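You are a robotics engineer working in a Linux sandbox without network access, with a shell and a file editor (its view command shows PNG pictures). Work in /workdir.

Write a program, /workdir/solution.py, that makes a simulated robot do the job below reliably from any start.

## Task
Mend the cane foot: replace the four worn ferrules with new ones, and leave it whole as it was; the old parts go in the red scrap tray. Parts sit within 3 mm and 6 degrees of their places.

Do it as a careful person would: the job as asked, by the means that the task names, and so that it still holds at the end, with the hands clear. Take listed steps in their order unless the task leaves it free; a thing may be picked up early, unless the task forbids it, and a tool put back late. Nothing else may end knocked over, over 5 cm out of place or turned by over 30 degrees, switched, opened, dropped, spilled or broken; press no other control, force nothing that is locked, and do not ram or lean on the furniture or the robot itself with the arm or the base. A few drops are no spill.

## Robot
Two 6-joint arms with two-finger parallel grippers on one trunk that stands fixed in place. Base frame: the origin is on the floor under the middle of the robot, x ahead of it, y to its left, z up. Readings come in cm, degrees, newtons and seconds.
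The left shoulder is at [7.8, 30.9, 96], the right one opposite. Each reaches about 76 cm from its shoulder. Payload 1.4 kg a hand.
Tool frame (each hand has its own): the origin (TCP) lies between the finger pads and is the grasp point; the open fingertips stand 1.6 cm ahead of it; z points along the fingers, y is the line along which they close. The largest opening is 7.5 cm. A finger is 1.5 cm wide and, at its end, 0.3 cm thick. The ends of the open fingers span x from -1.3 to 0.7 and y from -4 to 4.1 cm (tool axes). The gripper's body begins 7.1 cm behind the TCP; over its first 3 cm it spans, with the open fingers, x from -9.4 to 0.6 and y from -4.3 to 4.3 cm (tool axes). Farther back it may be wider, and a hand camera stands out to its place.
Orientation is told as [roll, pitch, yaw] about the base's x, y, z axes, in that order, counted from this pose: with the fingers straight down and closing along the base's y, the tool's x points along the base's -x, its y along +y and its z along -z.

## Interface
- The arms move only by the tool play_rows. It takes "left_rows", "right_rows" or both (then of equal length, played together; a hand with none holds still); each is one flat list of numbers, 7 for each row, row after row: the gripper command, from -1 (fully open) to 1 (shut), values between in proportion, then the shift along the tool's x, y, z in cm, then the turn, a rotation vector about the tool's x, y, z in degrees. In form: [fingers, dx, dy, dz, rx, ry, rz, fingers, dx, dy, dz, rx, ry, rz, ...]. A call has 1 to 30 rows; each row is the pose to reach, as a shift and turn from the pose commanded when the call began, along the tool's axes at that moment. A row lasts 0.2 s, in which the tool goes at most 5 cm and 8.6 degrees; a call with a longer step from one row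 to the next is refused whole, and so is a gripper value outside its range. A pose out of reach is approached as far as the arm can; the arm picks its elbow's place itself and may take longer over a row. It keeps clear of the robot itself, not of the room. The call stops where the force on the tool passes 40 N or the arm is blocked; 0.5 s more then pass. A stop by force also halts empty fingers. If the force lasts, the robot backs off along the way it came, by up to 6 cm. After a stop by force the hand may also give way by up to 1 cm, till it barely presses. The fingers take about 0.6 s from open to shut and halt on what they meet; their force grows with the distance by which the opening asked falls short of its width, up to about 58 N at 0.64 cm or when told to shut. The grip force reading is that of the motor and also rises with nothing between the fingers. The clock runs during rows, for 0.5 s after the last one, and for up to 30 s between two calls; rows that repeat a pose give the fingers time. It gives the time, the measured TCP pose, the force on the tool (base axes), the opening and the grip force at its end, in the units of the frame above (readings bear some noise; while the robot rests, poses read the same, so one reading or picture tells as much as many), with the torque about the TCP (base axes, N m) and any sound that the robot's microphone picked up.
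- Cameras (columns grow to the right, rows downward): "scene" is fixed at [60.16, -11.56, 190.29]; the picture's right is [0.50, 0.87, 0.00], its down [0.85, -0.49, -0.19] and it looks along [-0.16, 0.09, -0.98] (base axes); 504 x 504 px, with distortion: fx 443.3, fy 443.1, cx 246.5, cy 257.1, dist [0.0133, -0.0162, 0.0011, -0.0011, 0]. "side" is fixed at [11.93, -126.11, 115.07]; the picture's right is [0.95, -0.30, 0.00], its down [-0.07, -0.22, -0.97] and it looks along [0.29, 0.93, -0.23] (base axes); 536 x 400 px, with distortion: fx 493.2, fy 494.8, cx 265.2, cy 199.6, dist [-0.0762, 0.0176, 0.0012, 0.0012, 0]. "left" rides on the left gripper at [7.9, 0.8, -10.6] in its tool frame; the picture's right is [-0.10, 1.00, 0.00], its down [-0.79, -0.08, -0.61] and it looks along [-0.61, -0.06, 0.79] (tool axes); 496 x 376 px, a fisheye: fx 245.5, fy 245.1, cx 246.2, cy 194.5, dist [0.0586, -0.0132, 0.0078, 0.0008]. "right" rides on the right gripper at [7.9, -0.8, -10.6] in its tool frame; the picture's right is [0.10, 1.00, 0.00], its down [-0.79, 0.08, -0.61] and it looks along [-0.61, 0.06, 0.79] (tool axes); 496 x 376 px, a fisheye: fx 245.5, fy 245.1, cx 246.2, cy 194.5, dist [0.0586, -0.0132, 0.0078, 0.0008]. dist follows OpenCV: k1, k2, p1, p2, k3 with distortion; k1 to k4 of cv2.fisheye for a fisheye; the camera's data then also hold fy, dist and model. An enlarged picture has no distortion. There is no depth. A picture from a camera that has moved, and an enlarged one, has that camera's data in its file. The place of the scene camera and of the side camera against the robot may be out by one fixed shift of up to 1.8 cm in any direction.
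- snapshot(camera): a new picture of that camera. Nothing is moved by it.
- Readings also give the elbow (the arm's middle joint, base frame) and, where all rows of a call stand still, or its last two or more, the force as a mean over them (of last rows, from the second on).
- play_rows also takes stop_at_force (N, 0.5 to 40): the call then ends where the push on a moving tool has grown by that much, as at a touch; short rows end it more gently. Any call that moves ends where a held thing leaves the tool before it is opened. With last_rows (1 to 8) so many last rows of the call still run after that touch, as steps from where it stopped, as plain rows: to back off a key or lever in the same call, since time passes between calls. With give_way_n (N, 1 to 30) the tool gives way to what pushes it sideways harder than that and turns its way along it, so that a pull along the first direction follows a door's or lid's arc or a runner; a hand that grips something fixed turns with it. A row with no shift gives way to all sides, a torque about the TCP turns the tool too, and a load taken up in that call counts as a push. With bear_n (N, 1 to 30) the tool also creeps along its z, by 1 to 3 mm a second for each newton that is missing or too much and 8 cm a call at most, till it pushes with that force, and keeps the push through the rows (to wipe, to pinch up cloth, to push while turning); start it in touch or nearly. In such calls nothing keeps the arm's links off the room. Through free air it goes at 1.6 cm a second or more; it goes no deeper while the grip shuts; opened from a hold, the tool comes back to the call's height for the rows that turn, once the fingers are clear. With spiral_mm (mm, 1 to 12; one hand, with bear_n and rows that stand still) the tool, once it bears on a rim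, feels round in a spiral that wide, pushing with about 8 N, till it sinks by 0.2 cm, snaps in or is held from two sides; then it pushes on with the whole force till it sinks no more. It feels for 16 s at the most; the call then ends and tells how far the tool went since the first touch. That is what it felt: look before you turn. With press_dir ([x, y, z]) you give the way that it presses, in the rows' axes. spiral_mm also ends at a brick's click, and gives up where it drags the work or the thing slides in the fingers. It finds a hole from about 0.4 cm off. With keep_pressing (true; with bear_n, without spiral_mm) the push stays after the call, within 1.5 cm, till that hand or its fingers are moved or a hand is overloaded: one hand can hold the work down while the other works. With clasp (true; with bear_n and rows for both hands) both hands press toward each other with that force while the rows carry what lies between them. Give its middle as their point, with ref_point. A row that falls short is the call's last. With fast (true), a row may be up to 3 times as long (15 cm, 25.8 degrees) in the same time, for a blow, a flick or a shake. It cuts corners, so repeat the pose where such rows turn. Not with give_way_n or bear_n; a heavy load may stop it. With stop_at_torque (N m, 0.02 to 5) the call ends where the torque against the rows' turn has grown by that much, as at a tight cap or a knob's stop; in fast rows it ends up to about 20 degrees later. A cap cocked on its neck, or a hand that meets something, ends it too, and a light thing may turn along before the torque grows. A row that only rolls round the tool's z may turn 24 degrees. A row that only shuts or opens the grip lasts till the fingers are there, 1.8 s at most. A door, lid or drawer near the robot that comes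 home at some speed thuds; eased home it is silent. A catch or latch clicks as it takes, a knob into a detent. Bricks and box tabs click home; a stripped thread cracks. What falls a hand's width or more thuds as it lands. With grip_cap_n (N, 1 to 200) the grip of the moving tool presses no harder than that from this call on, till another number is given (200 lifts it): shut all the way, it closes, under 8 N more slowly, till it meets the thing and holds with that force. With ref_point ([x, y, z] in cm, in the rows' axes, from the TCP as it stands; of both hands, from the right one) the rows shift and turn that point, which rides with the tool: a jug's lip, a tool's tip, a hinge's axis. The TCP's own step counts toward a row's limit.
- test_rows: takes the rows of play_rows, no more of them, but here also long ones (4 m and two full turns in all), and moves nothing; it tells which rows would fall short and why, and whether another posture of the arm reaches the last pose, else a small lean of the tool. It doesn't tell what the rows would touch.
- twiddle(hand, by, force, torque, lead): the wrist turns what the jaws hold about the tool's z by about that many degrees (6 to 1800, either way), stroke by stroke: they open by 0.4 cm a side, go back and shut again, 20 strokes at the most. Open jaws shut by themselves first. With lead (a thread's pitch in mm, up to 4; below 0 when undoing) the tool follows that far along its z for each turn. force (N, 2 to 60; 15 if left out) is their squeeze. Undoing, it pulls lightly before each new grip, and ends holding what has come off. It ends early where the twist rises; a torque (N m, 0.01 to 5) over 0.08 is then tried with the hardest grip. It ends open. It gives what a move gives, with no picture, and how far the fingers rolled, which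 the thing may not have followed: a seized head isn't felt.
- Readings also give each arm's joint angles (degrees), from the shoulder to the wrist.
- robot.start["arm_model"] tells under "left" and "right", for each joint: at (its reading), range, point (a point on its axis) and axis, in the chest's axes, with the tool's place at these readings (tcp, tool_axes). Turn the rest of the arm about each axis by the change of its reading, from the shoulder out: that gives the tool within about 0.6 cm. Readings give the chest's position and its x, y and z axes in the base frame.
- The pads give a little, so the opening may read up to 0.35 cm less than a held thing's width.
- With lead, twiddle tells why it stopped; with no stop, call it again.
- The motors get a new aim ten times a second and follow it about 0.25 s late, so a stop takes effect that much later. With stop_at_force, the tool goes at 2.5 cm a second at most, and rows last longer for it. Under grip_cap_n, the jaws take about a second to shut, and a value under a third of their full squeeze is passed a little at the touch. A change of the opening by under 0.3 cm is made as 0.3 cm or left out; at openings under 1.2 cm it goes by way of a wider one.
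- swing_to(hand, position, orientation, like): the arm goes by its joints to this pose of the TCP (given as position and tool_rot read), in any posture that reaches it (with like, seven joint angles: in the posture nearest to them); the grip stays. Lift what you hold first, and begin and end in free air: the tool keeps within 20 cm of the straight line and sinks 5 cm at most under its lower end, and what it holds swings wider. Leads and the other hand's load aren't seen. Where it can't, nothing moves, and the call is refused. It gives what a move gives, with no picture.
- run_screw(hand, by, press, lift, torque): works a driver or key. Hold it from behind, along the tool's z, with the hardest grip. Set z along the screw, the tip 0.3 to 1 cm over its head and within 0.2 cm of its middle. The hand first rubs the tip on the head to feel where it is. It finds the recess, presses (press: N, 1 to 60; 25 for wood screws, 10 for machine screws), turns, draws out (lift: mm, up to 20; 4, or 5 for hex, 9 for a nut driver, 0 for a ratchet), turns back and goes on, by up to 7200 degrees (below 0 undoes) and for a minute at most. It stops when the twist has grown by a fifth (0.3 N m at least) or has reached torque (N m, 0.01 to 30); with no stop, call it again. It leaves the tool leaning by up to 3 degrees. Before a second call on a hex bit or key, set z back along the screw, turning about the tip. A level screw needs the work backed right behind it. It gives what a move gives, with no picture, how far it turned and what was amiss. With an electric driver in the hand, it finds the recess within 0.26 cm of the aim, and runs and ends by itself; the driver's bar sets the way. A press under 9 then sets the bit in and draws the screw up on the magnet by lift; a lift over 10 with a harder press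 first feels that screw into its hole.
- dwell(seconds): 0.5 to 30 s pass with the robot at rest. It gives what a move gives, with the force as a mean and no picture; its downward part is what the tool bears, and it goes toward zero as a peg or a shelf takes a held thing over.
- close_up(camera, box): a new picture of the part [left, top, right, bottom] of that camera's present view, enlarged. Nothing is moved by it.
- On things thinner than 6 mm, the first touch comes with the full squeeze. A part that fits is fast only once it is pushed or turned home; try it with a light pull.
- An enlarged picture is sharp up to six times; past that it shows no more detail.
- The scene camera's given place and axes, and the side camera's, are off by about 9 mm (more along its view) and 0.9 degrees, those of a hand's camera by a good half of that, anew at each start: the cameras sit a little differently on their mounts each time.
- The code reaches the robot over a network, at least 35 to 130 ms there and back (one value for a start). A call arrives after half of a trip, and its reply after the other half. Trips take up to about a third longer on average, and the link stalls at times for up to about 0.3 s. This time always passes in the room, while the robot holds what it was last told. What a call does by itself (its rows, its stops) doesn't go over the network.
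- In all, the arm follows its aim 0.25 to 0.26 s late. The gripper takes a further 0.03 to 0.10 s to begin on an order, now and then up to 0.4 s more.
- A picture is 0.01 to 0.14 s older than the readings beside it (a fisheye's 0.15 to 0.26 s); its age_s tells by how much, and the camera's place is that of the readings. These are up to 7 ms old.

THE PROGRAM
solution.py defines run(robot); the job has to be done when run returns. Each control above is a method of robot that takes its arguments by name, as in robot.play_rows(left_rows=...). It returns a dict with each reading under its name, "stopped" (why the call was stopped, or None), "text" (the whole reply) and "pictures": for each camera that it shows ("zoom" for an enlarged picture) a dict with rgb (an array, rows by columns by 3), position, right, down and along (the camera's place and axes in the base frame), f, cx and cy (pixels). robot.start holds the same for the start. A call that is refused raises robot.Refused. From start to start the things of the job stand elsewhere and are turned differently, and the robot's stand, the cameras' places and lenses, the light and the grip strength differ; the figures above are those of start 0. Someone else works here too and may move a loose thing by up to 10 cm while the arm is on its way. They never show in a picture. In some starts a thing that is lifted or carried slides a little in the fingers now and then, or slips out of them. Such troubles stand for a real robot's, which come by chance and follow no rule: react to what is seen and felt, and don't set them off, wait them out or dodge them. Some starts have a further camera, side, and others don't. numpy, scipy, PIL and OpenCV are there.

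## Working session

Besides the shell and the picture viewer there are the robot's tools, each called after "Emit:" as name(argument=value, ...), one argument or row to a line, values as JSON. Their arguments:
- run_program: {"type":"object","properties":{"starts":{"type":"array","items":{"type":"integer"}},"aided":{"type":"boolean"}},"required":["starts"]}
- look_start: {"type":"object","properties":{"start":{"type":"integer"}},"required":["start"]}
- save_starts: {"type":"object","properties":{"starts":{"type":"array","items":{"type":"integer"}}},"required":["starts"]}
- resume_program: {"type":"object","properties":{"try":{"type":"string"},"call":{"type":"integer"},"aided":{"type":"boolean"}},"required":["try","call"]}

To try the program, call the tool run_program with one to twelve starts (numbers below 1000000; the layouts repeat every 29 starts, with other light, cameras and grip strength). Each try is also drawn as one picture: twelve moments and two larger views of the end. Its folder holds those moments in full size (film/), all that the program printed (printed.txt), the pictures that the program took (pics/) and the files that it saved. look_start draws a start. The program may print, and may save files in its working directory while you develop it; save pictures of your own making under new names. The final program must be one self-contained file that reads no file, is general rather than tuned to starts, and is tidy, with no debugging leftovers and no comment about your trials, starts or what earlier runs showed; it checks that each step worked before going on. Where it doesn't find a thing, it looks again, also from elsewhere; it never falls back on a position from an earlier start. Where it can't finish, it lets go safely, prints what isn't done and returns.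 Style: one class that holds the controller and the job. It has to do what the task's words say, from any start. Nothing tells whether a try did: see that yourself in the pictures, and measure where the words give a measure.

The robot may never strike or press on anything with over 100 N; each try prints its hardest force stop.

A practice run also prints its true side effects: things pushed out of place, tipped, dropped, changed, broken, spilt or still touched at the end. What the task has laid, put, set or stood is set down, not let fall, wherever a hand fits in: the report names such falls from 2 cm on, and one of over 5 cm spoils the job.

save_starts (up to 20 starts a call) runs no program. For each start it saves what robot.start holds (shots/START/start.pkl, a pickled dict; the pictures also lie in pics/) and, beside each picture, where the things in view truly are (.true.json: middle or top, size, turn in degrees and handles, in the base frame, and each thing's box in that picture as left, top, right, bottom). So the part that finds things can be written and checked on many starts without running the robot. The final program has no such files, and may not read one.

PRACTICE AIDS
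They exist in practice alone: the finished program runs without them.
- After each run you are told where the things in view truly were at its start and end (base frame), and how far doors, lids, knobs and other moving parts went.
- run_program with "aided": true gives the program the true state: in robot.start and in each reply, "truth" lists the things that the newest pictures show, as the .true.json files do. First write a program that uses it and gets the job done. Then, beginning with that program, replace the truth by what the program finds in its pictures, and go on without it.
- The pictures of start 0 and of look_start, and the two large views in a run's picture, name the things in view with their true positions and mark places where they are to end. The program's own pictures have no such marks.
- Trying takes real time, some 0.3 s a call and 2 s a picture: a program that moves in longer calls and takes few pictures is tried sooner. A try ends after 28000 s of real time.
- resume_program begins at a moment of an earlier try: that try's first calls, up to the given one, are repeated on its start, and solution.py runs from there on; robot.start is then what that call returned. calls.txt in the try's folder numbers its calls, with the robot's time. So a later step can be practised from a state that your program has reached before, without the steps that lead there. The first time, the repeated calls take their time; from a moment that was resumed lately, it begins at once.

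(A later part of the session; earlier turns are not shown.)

```bash
cd /workdir && sed -n 1,420p src/e_job.py
```

```text
from d_plan import *


# ---------------------------------------------------------------- what the hand cameras see

# A finger's outline (x, distance out from the pad, z): along the curved edge, over the tip, up the back.
FINGER_EDGE = np.array([(-4.43, 0, -3.8), (-3.04, 0, -1.7), (-1.64, 0, 0.4), (-0.51, 0, 1.6), (0.55, 0, 1.49),
                        (0.55, 0.27, 1.48), (0.7, 0.43, -0.5), (0.7, 0.92, -2.2), (0.7, 1.64, -3.8)])
FINGER_ROOT = np.array([(0.7, 3.7, -7), (0.7, 0, -7), (-9, 0, -5.7)])
FERRULE_OUTLINE = solid_outline(FERRULE)
ROD_OUTLINE = joined_outline(solid_outline(ROD, 90, floor=-3.0), solid_outline(([(0.72, 0.0)],), 50))


def fit_loose(view, pos, spread, shade):
    """A ferrule at rest near pos. An outline hardly tells a tilt, so lying flat or standing is preferred to leaning."""
    flat = frame_along(ferrule_axis(rad(np.arange(0, 360, 20)), LYING))
    leaning = frame_along(ferrule_axis(*grid(rad(np.arange(0, 360, 30)), rad([60, 105]))))
    kinds = ((flat, [2, 2, 8], 0.05), (frame_along(np.array([UP, -UP])), [2, 2, 0.01], 0.05), (leaning, [6, 6, 8], 0))
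    fits = [(fit_outline(view, FERRULE_OUTLINE, pos, rots, spread, rad(lean), shade), bonus) for rots, lean, bonus in kinds]
    return max(fits, key=lambda pair: pair[0].rank + pair[1])[0]


def fit_seated(view, pos, spread, shade):
    """A ferrule on a leg."""
    return fit_outline(view, FERRULE_OUTLINE, pos, [np.eye(3)], spread, rad([2.5, 2.5, 0.01]), shade)


def fit_rod(view, top, spread):
    """The top of a bare leg. The gap between two legs has a like outline, but not one colour all the way down."""
    def patchiness(pos, rot):
        across = np.outer(np.linspace(-0.6, 0.6, 7), unit(np.cross(pos - view.pos, rot[:, 2])))
        pixels = project(view, pos + across - np.linspace(0.9, 2.8, 8)[:, None, None] * rot[:, 2])
        pixels = pixels[np.all(in_picture(view, pixels) & (sample(view.hidden, pixels) < 0.5), axis=1)]
        return 2 * max(sample(tones(view.rgb), pixels).std(axis=0).mean() - 0.08, 0) if len(pixels) > 2 else 0

    return fit_outline(view, ROD_OUTLINE, top, [np.eye(3)], spread, rad([2.5, 2.5, 0.01]), "other",
                       tries=8 if spread > 0.5 else 3, flaw=patchiness)


def fit_held(view, hold, width):
    """A new ferrule in the fingers. It may have slid or swung, and is squeezed oval unless it is at a leg's top."""
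    pos, rot = view.tool
    oval = np.diag([1, np.interp(width, [2.75, 2.94, 3.08], [0.91, 0.94, 1.0]), 1])
    best = None
    for slide, pivot in ((0, 0), (1.2, 0), (0, -20), (0, 20), (0, -40), (0, 40)):
        swing = turn([0, rad(pivot), 0])
        place = pos + rot @ (PINCH + swing @ (hold.pos - PINCH)) - slide * UP
        fit = fit_outline(view, FERRULE_OUTLINE, place, [rot @ oval @ frame_along(swing @ hold.axis)],
                          [0.35, 0.2, 0.35], rad([1, 5, 1]), "black", frame=rot)
        if best is None or fit.score > best.score + 0.05:
            best = fit
        if best.score > 0.72:
            break
    return best


def calibrate_lens(picture, pos, rot, opening):
    """The hand camera's pose in the tool frame: as given, and as the fingers in its picture show it to be."""
    lens = view_of(picture)
    lens.pos, lens.rot = (lens.pos - pos) @ rot, rot.T @ lens.rot
    given = lens.pos, lens.rot
    finger = FINGER_EDGE + [0, opening / 2, 0]
    fit = fit_outline(lens, line_outline([finger, finger[::-1] * [1, -1, 1]]), np.zeros(3), [np.eye(3)],
                      0.4, rad(0.5), "black")
    if fit.score > 0.35:
        lens.pos, lens.rot = (lens.pos - fit.pos) @ fit.rot, fit.rot.T @ lens.rot
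    return given, lens


def cover_hull(view, corners):
    """Marks a convex thing as hiding what lies behind it."""
    edges = np.linspace(corners[:, None], corners[None], 6).reshape(-1, 3)
    cv2.fillConvexPoly(view.hidden, cv2.convexHull(np.clip(project(view, edges), -9999, 9999).astype(np.int32)), 1.0)


def arm_shadow(view, arm, joints):
    """The pixels of a fixed camera that an arm would cover."""
    centres, radii = arm_balls(arm, joints, arm.opening, arm.hold)
    sizes = view.f[0] * (radii + 1) / np.maximum((centres - view.pos) @ view.rot[:, 2], 5)
    covered = np.zeros_like(view.hidden)
    for (u, v), size in zip(np.clip(project(view, centres), -9999, 9999), sizes):
        cv2.circle(covered, (int(u), int(v)), int(size), 1.0, -1)
    return covered


def nearby(pos, things, reach):
    """How many of the things lie within reach of a place, as seen from above."""
    return sum(np.linalg.norm((thing.pos - pos)[:2]) < reach for thing in things)


def mouth_offset(ferrule, rod):
    """How far a ferrule's mouth is above a leg's top, and how far beside it."""
    offset = ferrule.pos - 2 * ferrule.axis - rod.pos
    gap = offset @ rod.axis
    return gap, np.linalg.norm(offset - gap * rod.axis)


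class CaneMender:
    """Leads both arms and does the job with them. A step that goes wrong raises RuntimeError and is taken anew."""

    def __init__(self, robot):
        self.robot = robot
        self.reading = robot.start
        self.told = ""                      # the whole reply to the last move, with what was heard
        self.chest = np.array(robot.start["chest position"], float)
        self.arms = [self.wake(hand) for hand in HANDS]
        self.views = {name: view_of(picture) for name, picture in robot.start["pictures"].items()}
        self.scene_shift = np.zeros(3)      # how far the scene camera is from its given place
        self.table = self.chest[2] - 22     # a usual working height, until the cane foot is measured
        self.tabletop, self.paper = table_regions(self.views["scene"], self.table)
        self.fitter = self.helper = self.cane = self.tray = self.board = None
        self.legs, self.loose = [], []      # loose: the ferrules on the table or in the tray
        self.missed = []                    # where a hand has reached for a ferrule in vain, and how it was turned
        self.scrapped = 0
        self.survey_due = self.recovery_due = False

    def wake(self, hand):
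        arm = arm_geometry(self.robot.start, hand)
        pos, rot = read_pose(self.robot.start, hand)
        arm.name, arm.opening, arm.hold, arm.parked = hand, FULL_OPENING, None, False
        arm.aim = arm.joints = inverse(arm, pos, rot)[0]
        arm.sag, arm.way, arm.friction = np.zeros(6), np.zeros(6), FRICTION.copy()
        arm.mount, arm.lens = calibrate_lens(self.robot.start["pictures"][hand], pos, rot, self.width(arm))
        return arm

    # ------------------------------------------------------------ moving

    def pose(self, arm):
        return read_pose(self.reading, arm.name)

    def width(self, arm):
        return self.reading[arm.name + "_gripper_width"]

    def send(self, arm, aims, **options):
        """Plays one row for each commanded posture. Tells why they were stopped, if they were."""
        fingers = float(np.clip(1 - 2 * arm.opening / FULL_OPENING, -1, 1))
        for first in range(0, len(aims), 30):
            here, frame = forward(arm, arm.aim)
            pos, rot = forward(arm, aims[first:first + 30])
            rows = np.c_[np.full(len(pos), fingers), (pos - here) @ frame, np.degrees(turn_vector(frame.T @ rot))]
            self.reading = self.robot.play_rows(**{arm.name + "_rows": rows.ravel().tolist()}, **options)
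            arm.joints, arm.aim = inverse(arm, *self.pose(arm))[0], aims[first:first + 30][-1]
            self.told, stopped = self.reading["text"], self.reading["stopped"]
            if stopped:
                self.stay(arm)
                return stopped
        return None

    def stay(self, arm):
        """Commands the pose that the arm has now. Rows count from the command, so after a stop it is set anew."""
        arm.aim, arm.way = arm.joints + arm.sag, np.zeros(6)
        pos, rot = forward(arm, arm.aim)
        angles = Rotation.from_matrix(rot @ FINGERS_DOWN).as_euler("xyz", degrees=True)
        with suppress(self.robot.Refused):
            self.reading = self.robot.swing_to(hand=arm.name, position=pos.tolist(), orientation=angles.tolist(),
                                               like=list(self.reading[arm.name + "_joint angles"]))
            arm.joints = inverse(arm, *self.pose(arm))[0]
            self.told += self.reading["text"]

    def follow(self, arm, stretches, pace=1.0, touch=False):
        """Leads the arm through stretches of postures, commanding ahead of them by what the joints will trail.

        Where no touch is expected, the trailing is learnt from where the arm comes to rest, and a stop is an error."""
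        before, aims = arm.joints, [arm.aim]
        for stretch in stretches:
            path = [aims[-1]]
            for joints in stretch:
                if joints is not before:
                    arm.way = np.clip(arm.way + (joints - before) / rad(0.1), -1, 1)
                path.append(joints + arm.sag + arm.friction * arm.way)
                before = joints
            aims += list(paced(arm, np.array(path), pace))
        arm.parked = False
        stopped = self.send(arm, np.array(aims[1:] + aims[-1:]))
        if touch:
            return
        if stopped:
            raise RuntimeError(f"the {arm.name} arm was {stopped}")
        if np.linalg.norm(self.pose(arm)[0] - forward(arm, before)[0]) > 3:
            self.stay(arm)
            raise RuntimeError(f"something holds the {arm.name} arm back")
        miss = np.clip(before - arm.joints, -rad(1.5), rad(1.5))
        arm.sag = np.clip(arm.sag + 0.45 * miss, -rad(4), rad(4))
        arm.friction = np.clip(arm.friction + 0.15 * miss * arm.way, 0.3 * FRICTION, 3 * FRICTION)

    def move(self, arm, pos, rot=None, **how):
        """Takes the tool straight to a pose nearby."""
        here, frame = self.pose(arm)
        parts = np.linspace(0, 1, 7)[1:, None]
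        rots = turn(parts * turn_vector((frame if rot is None else rot) @ frame.T)) @ frame
        self.follow(arm, [inverse(arm, here + parts * (pos - here), rots)[0]], **how)

    def lift(self, arm, height=HOVER):
        pos, _ = self.pose(arm)
        self.move(arm, pos + height * UP, pace=0.6)

    def grip(self, arm, opening, force=200):
        arm.opening = opening
        self.send(arm, np.array([arm.aim] * 2), grip_cap_n=force)

    def bear(self, arm, joints, *forces, pace=1.0):
        """From a posture at which the tool is held fast, pulls straight up with each force in turn (below zero: pushes).

        Soft joints must be commanded far past the posture for a high force, which the robot allows only for a moment."""
        self.follow(arm, [[joints + strain(arm, joints, force * UP)] for force in forces], pace, touch=True)

    def travel(self, arm, goal, without=()):
        """Takes the arm to a posture, round whatever is in the way."""
        other = self.arms[arm is self.arms[0]]
        room = self.room(without)
        centres, radii = arm_balls(other, other.joints, other.opening)
        room.blocks += [block(centre, [0, 0, 0], rounding=radius + 3) for centre, radius in zip(centres[-24::2], radii[-24::2])]
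        stretches = route(room, arm, goal)
        if stretches is None:
            raise RuntimeError(f"no free way for the {arm.name} arm")
        self.follow(arm, [stretch[1:] for stretch in stretches])

    def hover(self, arm, pos, rot, height=HOVER, without=()):
        """Brings the tool over a pose, with the other arm out of the way."""
        for other in self.arms:
            if other is not arm and not other.parked:
                self.park(other)
        self.travel(arm, inverse(arm, pos + height * UP, rot)[0], without)

    def park(self, arm, wanted=None):
        """Draws an arm in, where it hides the least of the wanted places from the scene camera."""
        view = self.views["scene"]
        pixels = project(view, np.dstack([PLAN_XY, np.full(PLAN_XY.shape[:2], self.table)])[::6, ::6])
        wanted = self.work_area() if wanted is None else wanted
        outward = np.sign(arm.base[1] - self.chest[1])
        postures = [np.r_[outward * rad(bearing), TUCKED] for bearing in (30, 45, 15, 0, -20, -40)]
        costs = [np.sum(sample(arm_shadow(view, arm, joints), pixels) * wanted[::6, ::6]) + 3 * k
                 for k, joints in enumerate(postures)]
        goal = postures[int(np.argmin(costs))]
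        if np.abs(goal - arm.joints).max() > rad(5):
            self.travel(arm, goal)
        arm.parked = True

    # ------------------------------------------------------------ looking

    def look(self, camera, point=None, radius=None):
        """A view in the base frame; with a point, an enlarged one of the ball around it."""
        arm = next((arm for arm in self.arms if arm.name == camera), None)
        if point is None:
            view = view_of(self.robot.snapshot(camera=camera)["pictures"][camera])
        else:
            wide = self.views[camera] if arm is None else arm.lens
            if arm is not None:
                pos, rot = self.pose(arm)
                point = (point - pos) @ rot
            size = np.array(wide.rgb.shape[1::-1])
            half = np.clip(wide.f[0] * radius / np.linalg.norm(point - wide.pos), size[0] / 12, size.min() / 2 - 1)
            middle = np.clip(project(wide, point), half, size - half)
            box = [int(edge) for edge in np.r_[middle - half, middle + half]]
            view = view_of(self.robot.close_up(camera=camera, box=box)["pictures"]["zoom"])
        view.camera = camera
        if arm is None:
            view.pos = view.pos + self.scene_shift
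            for each in self.arms:
                view.hidden = np.maximum(view.hidden, arm_shadow(view, each, each.joints))
            if point is None:
                self.views[camera] = view
            return view
        rot = view.rot @ arm.mount[1].T
        pos = view.pos - rot @ arm.mount[0]
        view.pos, view.rot, view.tool = pos + rot @ arm.lens.pos, rot @ arm.lens.rot, (pos, rot)
        finger = np.vstack([FINGER_EDGE, FINGER_ROOT]) + [0, self.width(arm) / 2, 0]
        for corners in (finger, finger * [1, -1, 1], np.c_[tuple(grid([-9.4, 0.7], [-6, 6], [-7, -10]))]):
            cover_hull(view, pos + corners @ rot.T)
        return view

    def work_area(self):
        near = np.min([np.linalg.norm(PLAN_XY - arm.base[:2], axis=2) for arm in self.arms], axis=0) < 72
        return (near & (self.paper < 0)) * np.where(self.tabletop > 0, 1.0, 0.3 * (self.tabletop > -25))

    def scene_views(self):
        """Pictures of the scene camera, the arms each time uncovering what they hid before."""
        wanted = self.work_area()
        for _ in range(3):
            for arm in self.arms:
                self.park(arm, wanted)
            view = self.look("scene")
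            yield view
            wanted = wanted * np.where(plan_of(view, self.table, view.hidden) > 0.5, 5, 0.2)

    def hand_views(self):
        """Pictures of the hand cameras from above the table."""
        for arm in self.arms:
            for bearing in rad([-40, 0, 40]):
                pos, rot = arm.base + 36 * heading(bearing) + (self.table + 26) * UP, tool_rotation(bearing, 0.1)
                if plan_value(self.tabletop, pos[None])[0] > -15:
                    self.hover(arm, pos, rot, 0)
                    yield self.look(arm.name)

    def find_cane(self):
        for view in self.scene_views():
            tops, _ = guess_cane(view, self.table + FOOT_HEIGHT)
            zoom = self.look("scene", tops.mean(axis=0), 14)
            fits = [fit_outline(zoom, FERRULE_OUTLINE, top - 2 * UP, [np.eye(3)], [0.4, 0.4, 0.3], 0.005, "grey", tries=2)
                    for top in tops]
            good = np.array([fit.score for fit in fits]) > 0.4
            if good.sum() >= 3:
                break
        else:
            raise RuntimeError("the cane foot is not to be seen")
        seen = on_level(zoom, project(zoom, [fit.pos + 1.5 * UP for fit in fits]), tops[0, 2] - 0.5)[good] @ [1, 1j, 0]
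        stretch, middle = np.polyfit(LEG_PLACES[good] @ [1, 1j, 0], seen, 1)
        middle = zoom.pos + ([middle.real, middle.imag, tops[0, 2] - 0.5] - zoom.pos) / abs(stretch)
        self.table = middle[2] + 0.5 - FOOT_HEIGHT
        self.cane = Record(pos=np.r_[middle[:2], self.table], rot=turn(np.angle(stretch) * UP))
        self.fitter, self.helper = sorted(self.arms, key=lambda arm: np.linalg.norm(arm.base - self.cane.pos))
        self.legs = [Record(pos=self.cane.pos + self.cane.rot @ place + (FOOT_HEIGHT - 2) * UP, state="worn")
                     for place in LEG_PLACES]
        self.legs.sort(key=lambda leg: np.linalg.norm(leg.pos - self.fitter.base))
        self.tabletop, self.paper = table_regions(view, self.table)

    def register(self):
        """Finds how far the scene camera is off, by looking at a ferrule from close by."""
        leg = self.legs[0]
        pos, rot, _ = self.leg_grasp(leg)
        expected = leg.pos
        for height, spread in ((9.0, 1.8), (HOVER, 0.8)):
            self.hover(self.fitter, pos + expected - leg.pos, rot, height, [leg])
            seen = fit_seated(self.look(self.fitter.name, expected, 2.8 + 2 * spread), expected, spread, "grey")
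            if seen.score < 0.4:
                raise RuntimeError("the hand camera doesn't see the ferrule that the scene camera shows")
            expected = seen.pos
        shift = expected - leg.pos
        self.scene_shift, self.table = self.scene_shift + shift, self.table + shift[2]
        for thing in (self.cane, self.views["scene"], *self.legs):
            thing.pos = thing.pos + shift
        for leg in self.legs:
            leg.seat = leg.pos              # where the hand camera sees the middle of a seated ferrule
        self.map_table(self.views["scene"])

    def map_table(self, view):
        self.tabletop, self.paper = table_regions(view, self.table)
        board = find_board(view, self.table)
        if self.board is None or board.score > 0.8 * self.board.score:
            self.board = board
        tray = find_tray(view, self.table, self.tabletop > -15)
        if tray.share > 0.5:
            for ferrule in filter(self.in_tray, self.loose):
                ferrule.pos = ferrule.pos + tray.pos - self.tray.pos
            self.tray = tray

    def in_tray(self, ferrule):
        return self.tray is not None and bool(depth_in_tray(self.tray, ferrule.pos) > 0.5)

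    def survey(self):
        """Finds the tray and all ferrules that are not on a leg or in a hand."""
        found = []
        for k, view in enumerate(chain(self.scene_views(), self.hand_views())):
            if k == 0 or (self.tray is None and view.camera == "scene"):
                self.map_table(view)
            self.add_ferrules(view, found)
            if self.tray is not None and not self.unaccounted(found):
                break
        if self.tray is None:
            raise RuntimeError("the scrap tray is not to be seen")
        hidden = [old for old in self.loose if old.worn and self.in_tray(old) and not nearby(old.pos, found, 2.8)]
        self.loose, self.survey_due = found + hidden[:max(self.scrapped - sum(map(self.in_tray, found)), 0)], False

    def unaccounted(self, loose):
        """How many of the eight ferrules are neither among these nor on a leg, in a hand or in the tray."""
        held = [arm.hold for arm in self.arms if arm.hold]
        loose = [ferrule for ferrule in loose if self.misses(ferrule) < 2]
        new = sum(not thing.worn for thing in loose + held) + sum(leg.state in ("loose", "done") for leg in self.legs)
        worn = sum(thing.worn for thing in loose + held) + sum(leg.state == "worn" for leg in self.legs)
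        worn += max(self.scrapped - sum(thing.worn and self.in_tray(thing) for thing in loose), 0)
        return max(4 - new, 0) + max(4 - worn, 0)

    def misses(self, ferrule):
        return nearby(ferrule.pos, self.missed, 2.2)

    def add_ferrules(self, view, found):
        """Takes a closer look at each spot that may be a loose ferrule."""
        spots = rubber_spots(plan_of(view, self.table + 1.5)) * np.sqrt(self.work_area())
        spots *= plan_of(view, self.table + 1.5, view.hidden) < 0.5
        zoom = None
        for x, y, strength in peaks(spots, 24, 2.5):
            spot = np.array([x, y, self.table + 1.5])
            if strength < (0.16 if self.unaccounted(found) else 0.35):
                break
            if self.on_cane(view, spot) or nearby(spot, found, 2.2):
                continue
            if zoom is None or not in_picture(zoom, project(zoom, spot + 3.5 * heading(np.arange(6)))).all():
                zoom = self.look(view.camera, spot, 9)
            fit = fit_loose(zoom, spot, [0.5, 0.5, 0.4], "grey")
            pos = self.at_rest(zoom, fit)
            if fit.score > 0.72 and not nearby(pos, found, 2.2):
                found.append(Record(pos=pos, axis=fit.axis, worn=looks_worn(zoom, fit)))

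    def on_cane(self, view, spot):
        """Whether what shows at this spot is a part of the cane foot or its clamp."""
        ray = np.linspace(spot, spot + (view.pos - spot) * FOOT_HEIGHT / (view.pos - spot)[2], 12)
        return any(distance_to(part, ray).min() < 0 for part in self.cane_blocks())

    def at_rest(self, view, ferrule):
        """The place on a ferrule's line of sight at which it rests on the table or the peg board."""
        ends = ferrule.pos + np.outer([-1.6, 1.6], ferrule.axis)
        inside = np.abs((ends - self.board.pos) @ turn(self.board.yaw * UP))[:, :2].max(axis=1) < BOARD_HALF - 0.4
        height = self.table + resting_height(ferrule.axis) + BOARD_HEIGHT * inside.all()
        return on_level(view, project(view, ferrule.pos), height)

    # ------------------------------------------------------------ what is in the way

    def cane_blocks(self, without=()):
        blocks = [block(self.cane.pos + 2 * UP, [6.2, 6.2, 2.2], self.cane.rot)]
        for leg in self.legs:
            bend = np.r_[leg.pos[:2], self.table + 5.6]
            blocks.append(bar(self.cane.pos + 4.6 * UP, bend, 1.0))
            if not any(leg is other for other in without):
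                blocks.append(bar(bend + 2 * UP, leg.pos + UP, 1.7))
        return blocks

    def room(self, without=()):
        """Everything that a hand has to keep clear of, but for the things it is after."""
        blocks = [block(self.chest + [3, 0, -7], [11, 38, 3]), bar(self.chest - 60 * UP, self.chest + 70 * UP, 8)]
        if self.cane:
```

```bash
cd /workdir && sed -n 421,900p src/e_job.py
```

```text
            blocks += self.cane_blocks(without)
        if self.tray:
            rot = turn(self.tray.yaw * UP)
            for side in ([1, 0], [-1, 0], [0, 1], [0, -1]):
                middle = self.tray.pos + rot @ np.r_[side * TRAY_HALF, TRAY_HEIGHT / 2]
                blocks.append(block(middle, np.r_[np.abs(side[::-1]) * TRAY_HALF, TRAY_HEIGHT / 2], rot))
        if self.board:
            rot = turn(self.board.yaw * UP)
            blocks.append(block(self.board.pos, [BOARD_HALF, BOARD_HALF, BOARD_HEIGHT], rot, soft=True))
            blocks += [block(self.board.pos + rot @ peg, [0, 0, 2.1], rounding=0.8, soft=True) for peg in PEG_PLACES]
        blocks += [bar(other.pos - 0.8 * other.axis, other.pos + other.axis, 1.6, soft=True)
                   for other in self.loose if not any(other is thing for thing in without)]
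        return Record(table=self.table, paper=self.paper, blocks=blocks)

    # ------------------------------------------------------------ taking the worn ferrules off

    def leg_grasp(self, leg):
        """The tool's pose and hold for a ferrule on a leg: nearly upright, where the arm is stiffest along the leg."""
        slopes = rad(np.arange(0, 46, 3))
        holds = [hold_across(slope, HEAD, pinch=np.array([-0.4, 0, -0.1])) for slope in slopes]
        costs, pos, rot = best_poses(self.room([leg]), self.fitter, holds, leg.pos[None], UP[None], rises=(0, 3, 6))
        best = int(np.argmin(costs[:, 0] + 12 * (slopes - rad(12)) ** 2))
        if not np.isfinite(costs[best, 0]):
            raise RuntimeError("a leg is out of reach")
        return pos[best, 0], rot[best, 0], holds[best]

    def take_hold(self, arm, hold, seen, rot, force):
        """Goes down round a ferrule that the hand camera has just seen, and shuts the fingers on it."""
        pos = seen.pos - rot @ hold.pos
        arm.opening = hold.width + 1.6
        self.move(arm, pos, rot, pace=0.5)
        if np.linalg.norm(self.pose(arm)[0] - pos) > 0.3:
            self.move(arm, pos, rot, touch=True)
        self.grip(arm, 0, force)
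        if self.width(arm) > hold.width + 0.1:
            self.grip(arm, 0, force)
        if not 1.9 < self.width(arm) < hold.width + 0.3:
            raise RuntimeError(f"the {arm.name} hand shut on {self.width(arm):.1f} cm, which is no ferrule")

    def seize(self, leg):
        """Takes a firm hold of the ferrule on a leg. A leg that turns out to have none is noted as bare."""
        arm = self.fitter
        pos, rot, hold = self.leg_grasp(leg)
        arm.opening, hold.worn, hold.offered = FULL_OPENING, leg.state == "worn", False
        self.hover(arm, pos, rot, without=[leg])
        view = self.look(arm.name, leg.seat, 4.4)
        seen = fit_seated(view, leg.seat, 0.8, "grey" if hold.worn else "black")
        if seen.score < 0.5:
            if fit_rod(view, leg.seat + ROD_TOP * UP, 0.8).score > max(seen.score, 0.45):
                leg.state = "bare"
            raise RuntimeError("no ferrule is to be seen on a leg")
        if hold.worn:
            leg.seat = seen.pos
        self.take_hold(arm, hold, seen, turn_between(UP, seen.axis) @ rot, FIRM_GRIP)
        return hold

    def pull_off(self, leg):
        arm, hold = self.fitter, self.seize(leg)
        (start, rot), joints = self.pose(arm), arm.joints
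        for force in TUGS:
            self.bear(arm, joints, force, force, 16)
            if self.pose(arm)[0][2] - start[2] > 2:
                break
        else:
            self.bear(arm, joints, 0)
            raise RuntimeError("a worn ferrule doesn't come off")
        self.move(arm, start + max(6, self.pose(arm)[0][2] - start[2]) * UP, rot, touch=True)
        self.check_hold(arm)
        arm.hold, leg.state = hold, "bare"

    def scrap(self, arm):
        """Sets the worn ferrule in the hand down on a free part of the tray's floor."""
        floor = np.c_[tuple(grid(np.linspace(-6.5, 6.5, 8), np.linspace(-4, 4, 5), [0.4]))]
        pose = self.resting_pose(arm, self.tray.pos + floor @ turn(self.tray.yaw * UP).T)
        if pose is None:
            self.lay_down(arm, self.legs[0])
            return
        self.hover(arm, *pose, 6)
        if not arm.hold.offered and tray_has_moved(self.look("scene"), self.tray):
            arm.hold.offered = True
            self.survey()
            return
        self.set_down(arm, *pose)
        self.scrapped += 1

    def resting_pose(self, arm, spots):
        """The best tool pose for setting the ferrule in the hand down on one of the spots, whichever way up."""
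        spot, way, tilt = grid(np.arange(len(spots)), rad(np.arange(-180, 180, 15)), rad(np.arange(0, 61, 10)))
        here, frame = self.pose(arm)
        rot = tool_rotation(way, tilt)
        for drop in (0.0, 0.7, 1.4):
            places = spots[spot] + np.outer(drop + resting_height(rot @ arm.hold.axis), UP)
            pos = places - rot @ arm.hold.pos
            costs = pose_costs(self.room(), arm, pos, rot, arm.hold.width + 1.0, rises=(0, 3, 6))
            costs += np.linalg.norm(rot - frame, axis=(1, 2)) + 0.02 * np.linalg.norm(pos - here, axis=1)
            for other in self.loose:
                costs += 2 * np.maximum(5 - np.linalg.norm(places - other.pos, axis=1), 0) ** 2
            if np.isfinite(costs.min()):
                return pos[np.argmin(costs)], rot[np.argmin(costs)]
        return None

    def set_down(self, arm, pos, rot):
        hold = arm.hold
        self.move(arm, pos - 0.2 * UP, rot, pace=0.5, touch=True)
        self.check_hold(arm)
        self.grip(arm, hold.width + 1.0)
        arm.hold = None
        self.loose.append(Record(pos=pos + rot @ hold.pos, axis=rot @ hold.axis, worn=hold.worn))
        self.lift(arm, 6)

    def check_hold(self, arm):
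        if self.width(arm) < 1.5:
            raise RuntimeError(f"a ferrule has slipped out of the {arm.name} hand")

    # ------------------------------------------------------------ bringing the new ferrules

    def fitting_poses(self, leg, holds):
        """For each hold: the cost and the tool's pose for putting a ferrule on a leg with both in side view."""
        room = self.room([leg])
        for other in self.legs:
            if other is not leg:
                in_line = leg.pos + 14 * unit(leg.pos - other.pos)
                room.blocks.append(bar(in_line - 3 * UP, in_line + 6 * UP, 1.0, soft=True))
        costs, pos, rot = best_poses(room, self.fitter, holds, leg.pos[None], UP[None], rises=(0, 3, 5.5))
        tilts = np.arcsin(-rot[:, 0, 2, 0])
        usable = np.array([abs(hold.axis[1]) < 0.3 and place_held(hold)[0] > 0.2 for hold in holds]) & (tilts > rad(38))
        return np.where(usable, costs[:, 0] + 2 * np.maximum(tilts - rad(50), 0), np.inf), pos[:, 0], rot[:, 0]

    def way_stations(self, leg, ferrule=None):
        """Free places to lay a ferrule down, each with an axis and the cost of getting it from there onto the leg."""
        room = self.room([ferrule])
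        spots = np.dstack([PLAN_XY, np.full(PLAN_XY.shape[:2], self.table + 1.4)])
        space = np.min([distance_to(obstacle, spots) for obstacle in room.blocks] + [self.tabletop, -self.paper], axis=0)
        reaches = [np.linalg.norm(PLAN_XY - arm.base[:2], axis=2) for arm in (self.fitter, self.helper)]
        bother = (0.1 * np.maximum(8 - space, 0) ** 2 + 0.02 * np.linalg.norm(spots - leg.pos, axis=2)
                  + 0.01 * np.maximum(np.min(reaches, axis=0) - 44, 0) ** 2)
        usable = (space > 4) & (reaches[0] < 58)
        spots = np.vstack([peaks(np.where(usable & some, -bother, -9), 8, 5) for some in (reaches[1] < 56, reaches[1] >= 56)])
        spots = spots[spots[:, 2] > -8]
        if not len(spots):
            raise RuntimeError("no room to lay a ferrule down")
        spot, way = grid(np.arange(len(spots)), rad(np.arange(0, 360, 20)))
        axes, holds = ferrule_axis(way, LYING), NECK_HOLDS[::2]
        places = np.c_[spots[spot, :2], self.table + resting_height(axes)]
        handling = np.array([best_poses(room, arm, holds, places, axes, rises=(0, HOVER))[0]
                             for arm in (self.fitter, self.helper)])
        onward = np.min(handling[0] + self.fitting_poses(leg, holds)[0][:, None], axis=0, initial=30) - spots[spot, 2]
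        for _ in range(2):
            relayed = handling + RELAY + np.min(handling + onward, axis=2, keepdims=True)
            onward = np.minimum(onward, relayed.min(axis=(0, 1)) - spots[spot, 2])
        # A ferrule that can't be laid flat is let go tilted, and sinks onto its side.
        best = np.argsort(onward.reshape(len(spots), -1))[:, :3] + np.flatnonzero(way == 0)[:, None]
        tilted, tilt = grid(best.ravel(), rad([100, 115]))
        station, tilt = np.r_[np.arange(len(spot)), tilted], np.r_[np.full(len(spot), LYING), tilt]
        axes = ferrule_axis(way[station], tilt)
        return np.c_[places[station, :2], self.table + resting_height(axes)], axes, onward[station] + 10 * (tilt - LYING)

    def plan_pick(self, ferrule, leg):
        """The arm, hold and tool rotation for a loose ferrule that make the rest of its way the easiest."""
        room, options, stations = self.room([ferrule]), [], None
        for arm in (self.fitter, self.helper):
            costs, _, rot = best_poses(room, arm, HOLDS, ferrule.pos[None], ferrule.axis[None])
            costs = costs[:, 0] + [hold.cost for hold in HOLDS]
            for miss in self.missed:
                costs += 3 * nearby(ferrule.pos, [miss], 2.2) * (np.linalg.norm(rot[:, 0] - miss.rot, axis=(1, 2)) < 0.6)
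            possible = np.flatnonzero(costs < costs.min() + 6)
            if not len(possible):
                continue
            holds = [HOLDS[k] for k in possible]
            if ferrule.worn:
                onward = np.full(len(holds), 0.0 if arm is self.fitter else 9.0)
            else:
                stations = stations or self.way_stations(leg, ferrule)
                onward = best_poses(room, arm, holds, *stations[:2], rises=(0, HOVER))[0]
                onward = RELAY + np.min(onward + stations[2], axis=1)
                if arm is self.fitter:
                    onward = np.minimum(onward, self.fitting_poses(leg, holds)[0])
            options += [(costs[k] + rest, arm, HOLDS[k], rot[k, 0]) for k, rest in zip(possible, onward)]
        if not any(np.isfinite(option[0]) for option in options):
            raise RuntimeError("no way to pick up a ferrule")
        return min(options, key=lambda option: option[0])[1:]

    def fetch(self, ferrule, leg):
        """Picks a loose ferrule up. If it lies otherwise than thought, the grasp is planned anew."""
        for _ in range(3):
            arm, hold, rot = self.plan_pick(ferrule, leg)
            arm.opening = FULL_OPENING
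            self.hover(arm, ferrule.pos - rot @ hold.pos, rot, without=[ferrule])
            view = self.look(arm.name, ferrule.pos, 5.5)
            seen = fit_loose(view, ferrule.pos, [1.0, 1.0, 0.7], "grey" if ferrule.worn else "black")
            as_thought = np.linalg.norm(seen.pos - ferrule.pos) < 2.5 and angle_between(seen.axis, ferrule.axis) < rad(14)
            if as_thought or seen.score < 0.6:
                break
            ground = np.clip(seen.pos[2] - resting_height(seen.axis), self.table, self.table + BOARD_HEIGHT)
            ferrule.axis, ferrule.pos = seen.axis, np.r_[seen.pos[:2], ground + resting_height(seen.axis)]
        self.missed.append(Record(pos=ferrule.pos, rot=rot))
        if seen.score < 0.6 or not as_thought:
            raise RuntimeError("a ferrule is not where it was seen")
        self.take_hold(arm, hold, seen, turn_between(ferrule.axis, seen.axis) @ rot, LIGHT_GRIP)
        self.missed.pop()
        arm.hold = Record(**vars(hold), worn=ferrule.worn, offered=False)
        self.loose = [other for other in self.loose if other is not ferrule]
        self.lift(arm)
        self.check_hold(arm)

    def lay_down(self, arm, leg):
        """Lays the ferrule in the hand on the table, if possible so that it can next be taken for the leg."""
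        places, axes, onward = self.way_stations(leg)
        costs, pos, rot = best_poses(self.room(), arm, [arm.hold], places, axes)
        best = int(np.argmin(costs[0] + onward))
        pose = pos[0, best], rot[0, best]
        if not np.isfinite(costs[0, best]):
            pose = self.resting_pose(arm, np.unique(places * [1, 1, 0], axis=0) + self.table * UP)
        if pose is None:
            raise RuntimeError("no way to lay a ferrule down")
        self.hover(arm, *pose, 3)
        self.set_down(arm, *pose)
        self.survey_due |= bool(abs(self.loose[-1].axis[2] - np.cos(LYING)) > 0.1)

    # ------------------------------------------------------------ putting the new ferrules on

    def sight_held(self, leg_top, spread):
        """A view of the ferrule in the fitter's hand and of the leg's top, and that ferrule's pose. Updates the hold."""
        arm, hold = self.fitter, self.fitter.hold
        self.check_hold(arm)
        pos, rot = self.pose(arm)
        ends = np.array([pos + rot @ hold.pos + 1.5 * UP, leg_top - 2.2 * UP])
        view = self.look(arm.name, ends.mean(axis=0), np.linalg.norm(ends[0] - ends[1]) / 2 + spread)
        held = fit_held(view, hold, self.width(arm))
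        if held.score < 0.5:
            raise RuntimeError("the ferrule in the hand is not to be seen")
        pos, rot = view.tool
        hold.pos, hold.axis = (held.pos - pos) @ rot, held.axis @ rot
        cover_hull(view, held.pos + np.vstack([r * heading(np.arange(12) * np.pi / 6) + s * UP
                                               for r, s in ((1.3, -2.05), (1.7, 2))]) @ held.rot.T)
        return view, held

    def put_on(self, leg, pos, rot):
        """Lines the ferrule's mouth up with the leg by sight, slides it on and lets go."""
        arm = self.fitter
        arm.hold.offered = True
        rod, axes = Record(pos=leg.seat + ROD_TOP * UP), []
        self.hover(arm, pos + leg.seat - leg.pos, rot, ROD_TOP + 5.3, [leg])
        leg.state = "loose"                 # should the ferrule get away from here on, it may end on the leg
        for attempt in range(12):
            spread = 0.25 if attempt else 0.8
            view, held = self.sight_held(rod.pos, spread)
            rod = fit_rod(view, rod.pos, spread)
            if rod.score < 0.5:
                raise RuntimeError("the bare leg is not to be seen")
            axes.append(rod.axis)
            rod.axis = unit(np.median(axes + [UP], axis=0))
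            (gap, aside), askew = mouth_offset(held, rod), angle_between(held.axis, rod.axis)
            if 0 < gap < 1.0 and aside < 0.13 + 0.015 * attempt and askew < rad(5):
                if self.slide_on(rod, gap):
                    break
                gap = -1.0
            if gap < 0.1:
                self.move(arm, self.pose(arm)[0] + (1.0 - gap) * UP, touch=True)
            rot = turn_between(rot @ arm.hold.axis, rod.axis) @ rot
            along, off = place_held(arm.hold)
            if rot[2, 2] > -np.cos(rad(78)) or along > 2.5 or off > 0.9:
                raise RuntimeError("a ferrule has shifted in the fingers")
            self.sink_to(arm, rod.pos + (2.5 + 4 * max(askew - rad(6), 0)) * rod.axis - rot @ arm.hold.pos, rot)
        else:
            raise RuntimeError("a ferrule doesn't go onto its leg")
        self.grip(arm, 5.0)
        arm.hold = None
        self.lift(arm, 4)

    def slide_on(self, rod, gap):
        """Lowers the ferrule over the leg in two stages, looking after each. Tells whether it went on."""
        arm = self.fitter
        for depth in (0.9, 2.2):
            self.move(arm, self.pose(arm)[0] - (gap + depth) * UP, pace=0.2, touch=True)
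            gap, aside = mouth_offset(self.sight_held(rod.pos, 0.25)[1], rod)
            if gap > -0.45 * depth or aside > 0.7:
                return False
        return True

    def sink_to(self, arm, pos, rot):
        """Comes to a pose from above, every joint always from the same side, so that it then sinks straight on."""
        goal, above = inverse(arm, np.array([pos, pos + UP]), np.array([rot, rot]))[0]
        side = np.where(np.abs(above - goal) > rad(0.1), np.sign(above - goal), 1)
        back = goal + side * np.maximum(np.abs(above - goal), rad(0.6))
        self.follow(arm, [[back], [goal]], pace=0.3)

    def press_home(self, leg):
        """Takes the ferrule anew from above and pushes it home. If no snap is heard, tries it with a light pull."""
        arm = self.fitter
        self.seize(leg)
        self.bear(arm, arm.joints, -8, pace=0.3)
        joints = arm.joints
        for force in TUGS:
            self.bear(arm, joints, -force, -force, -3)
            fast = "heard: snap" in self.told
            if fast:
                break
        else:
            self.bear(arm, joints, 0, pace=0.3)
            height = self.pose(arm)[0][2]
            self.bear(arm, joints, 6, pace=0.3)
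            fast = self.pose(arm)[0][2] - height < 0.45
            self.bear(arm, joints, -3, pace=0.3)
        self.grip(arm, 5.0)
        self.lift(arm)
        if not fast:
            raise RuntimeError("a new ferrule doesn't hold on its leg")
        leg.state = "done"

    # ------------------------------------------------------------ the job

    def step(self):
        """Does the next thing that is due. Tells whether there was one."""
        def leg_that_is(state):
            return next((leg for leg in self.legs if leg.state == state), None)

        def effort(ferrule):
            return np.linalg.norm(ferrule.pos - self.cane.pos) + 50 * self.misses(ferrule)

        holder = next((arm for arm in self.arms if arm.hold), None)
        strays = [each for each in self.loose if each.worn and not self.in_tray(each) and self.misses(each) < 3]
        spares = [each for each in self.loose if not each.worn]
        leg = leg_that_is("bare")
        if self.recovery_due:
            self.recover()
        elif self.board is None:
            self.find_cane()
            self.register()
        elif holder and holder.hold.worn:
            self.scrap(holder)
            self.survey_due |= not leg_that_is("worn")
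        elif holder:
            self.deliver(holder, leg)
        elif self.survey_due or self.tray is None:
            self.survey()
        elif leg_that_is("worn"):
            self.pull_off(leg_that_is("worn"))
        elif strays:
            self.fetch(min(strays, key=effort), None)
        elif leg_that_is("loose"):
            self.press_home(leg_that_is("loose"))
            self.survey_due = not (leg and spares)
        elif leg and spares:
            self.fetch(min(spares, key=effort), leg)
        else:
            return False
        return True

    def deliver(self, arm, leg):
        """Puts the new ferrule in the hand on the leg, or else lays it down where it can be taken better."""
        leg = leg or self.legs[0]
        cost, pos, rot = (part[0] for part in self.fitting_poses(leg, [arm.hold]))
        if arm is self.fitter and leg.state == "bare" and np.isfinite(cost) and not arm.hold.offered:
            self.put_on(leg, pos, rot)
        else:
            self.lay_down(arm, leg)

    def recover(self):
        """After a step has gone wrong: frees the hands that hold nothing loose, and has the table looked over."""
        self.recovery_due, self.survey_due = False, bool(self.board)
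        for arm in self.arms:
            if arm.hold:
                self.send(arm, np.array([arm.aim] * 8))
                arm.hold = arm.hold if self.width(arm) > 1.5 else None
            if not arm.hold and arm.opening < 3:
                self.grip(arm, 5.0)
            pos, _ = self.pose(arm)
            if pos[2] < self.table + FOOT_HEIGHT + 4 and not arm.parked:
                self.move(arm, pos + 4 * UP, touch=True)

    def withdraw(self):
        """Sets down whatever is still held and draws both arms in."""
        for arm in self.arms:
            if arm.hold:
                self.lay_down(arm, self.legs[0])
        for arm in self.arms:
            self.park(arm)

    def attempt(self, action):
        """What the action returns, or None if it goes wrong."""
        try:
            return action()
        except (RuntimeError, self.robot.Refused) as mishap:
            print("Trouble:", mishap)
            self.recovery_due = True
            return None

    def run(self):
        mishaps = 0
        for _ in range(120):
            busy = self.attempt(self.step)
            mishaps += busy is None
            if busy is False or mishaps > 14:
                break
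        if self.recovery_due:
            self.attempt(self.recover)
        self.attempt(self.withdraw)
        fitted = sum(leg.state == "done" for leg in self.legs)
        if fitted < 4 or self.scrapped < 4:
            print(f"Not done: {4 - fitted} new ferrules are not fitted, {max(4 - self.scrapped, 0)} worn ones not scrapped.")
        else:
            print("Done: four new ferrules are fitted, and the worn ones are in the scrap tray.")


def run(robot):
    CaneMender(robot).run()
```

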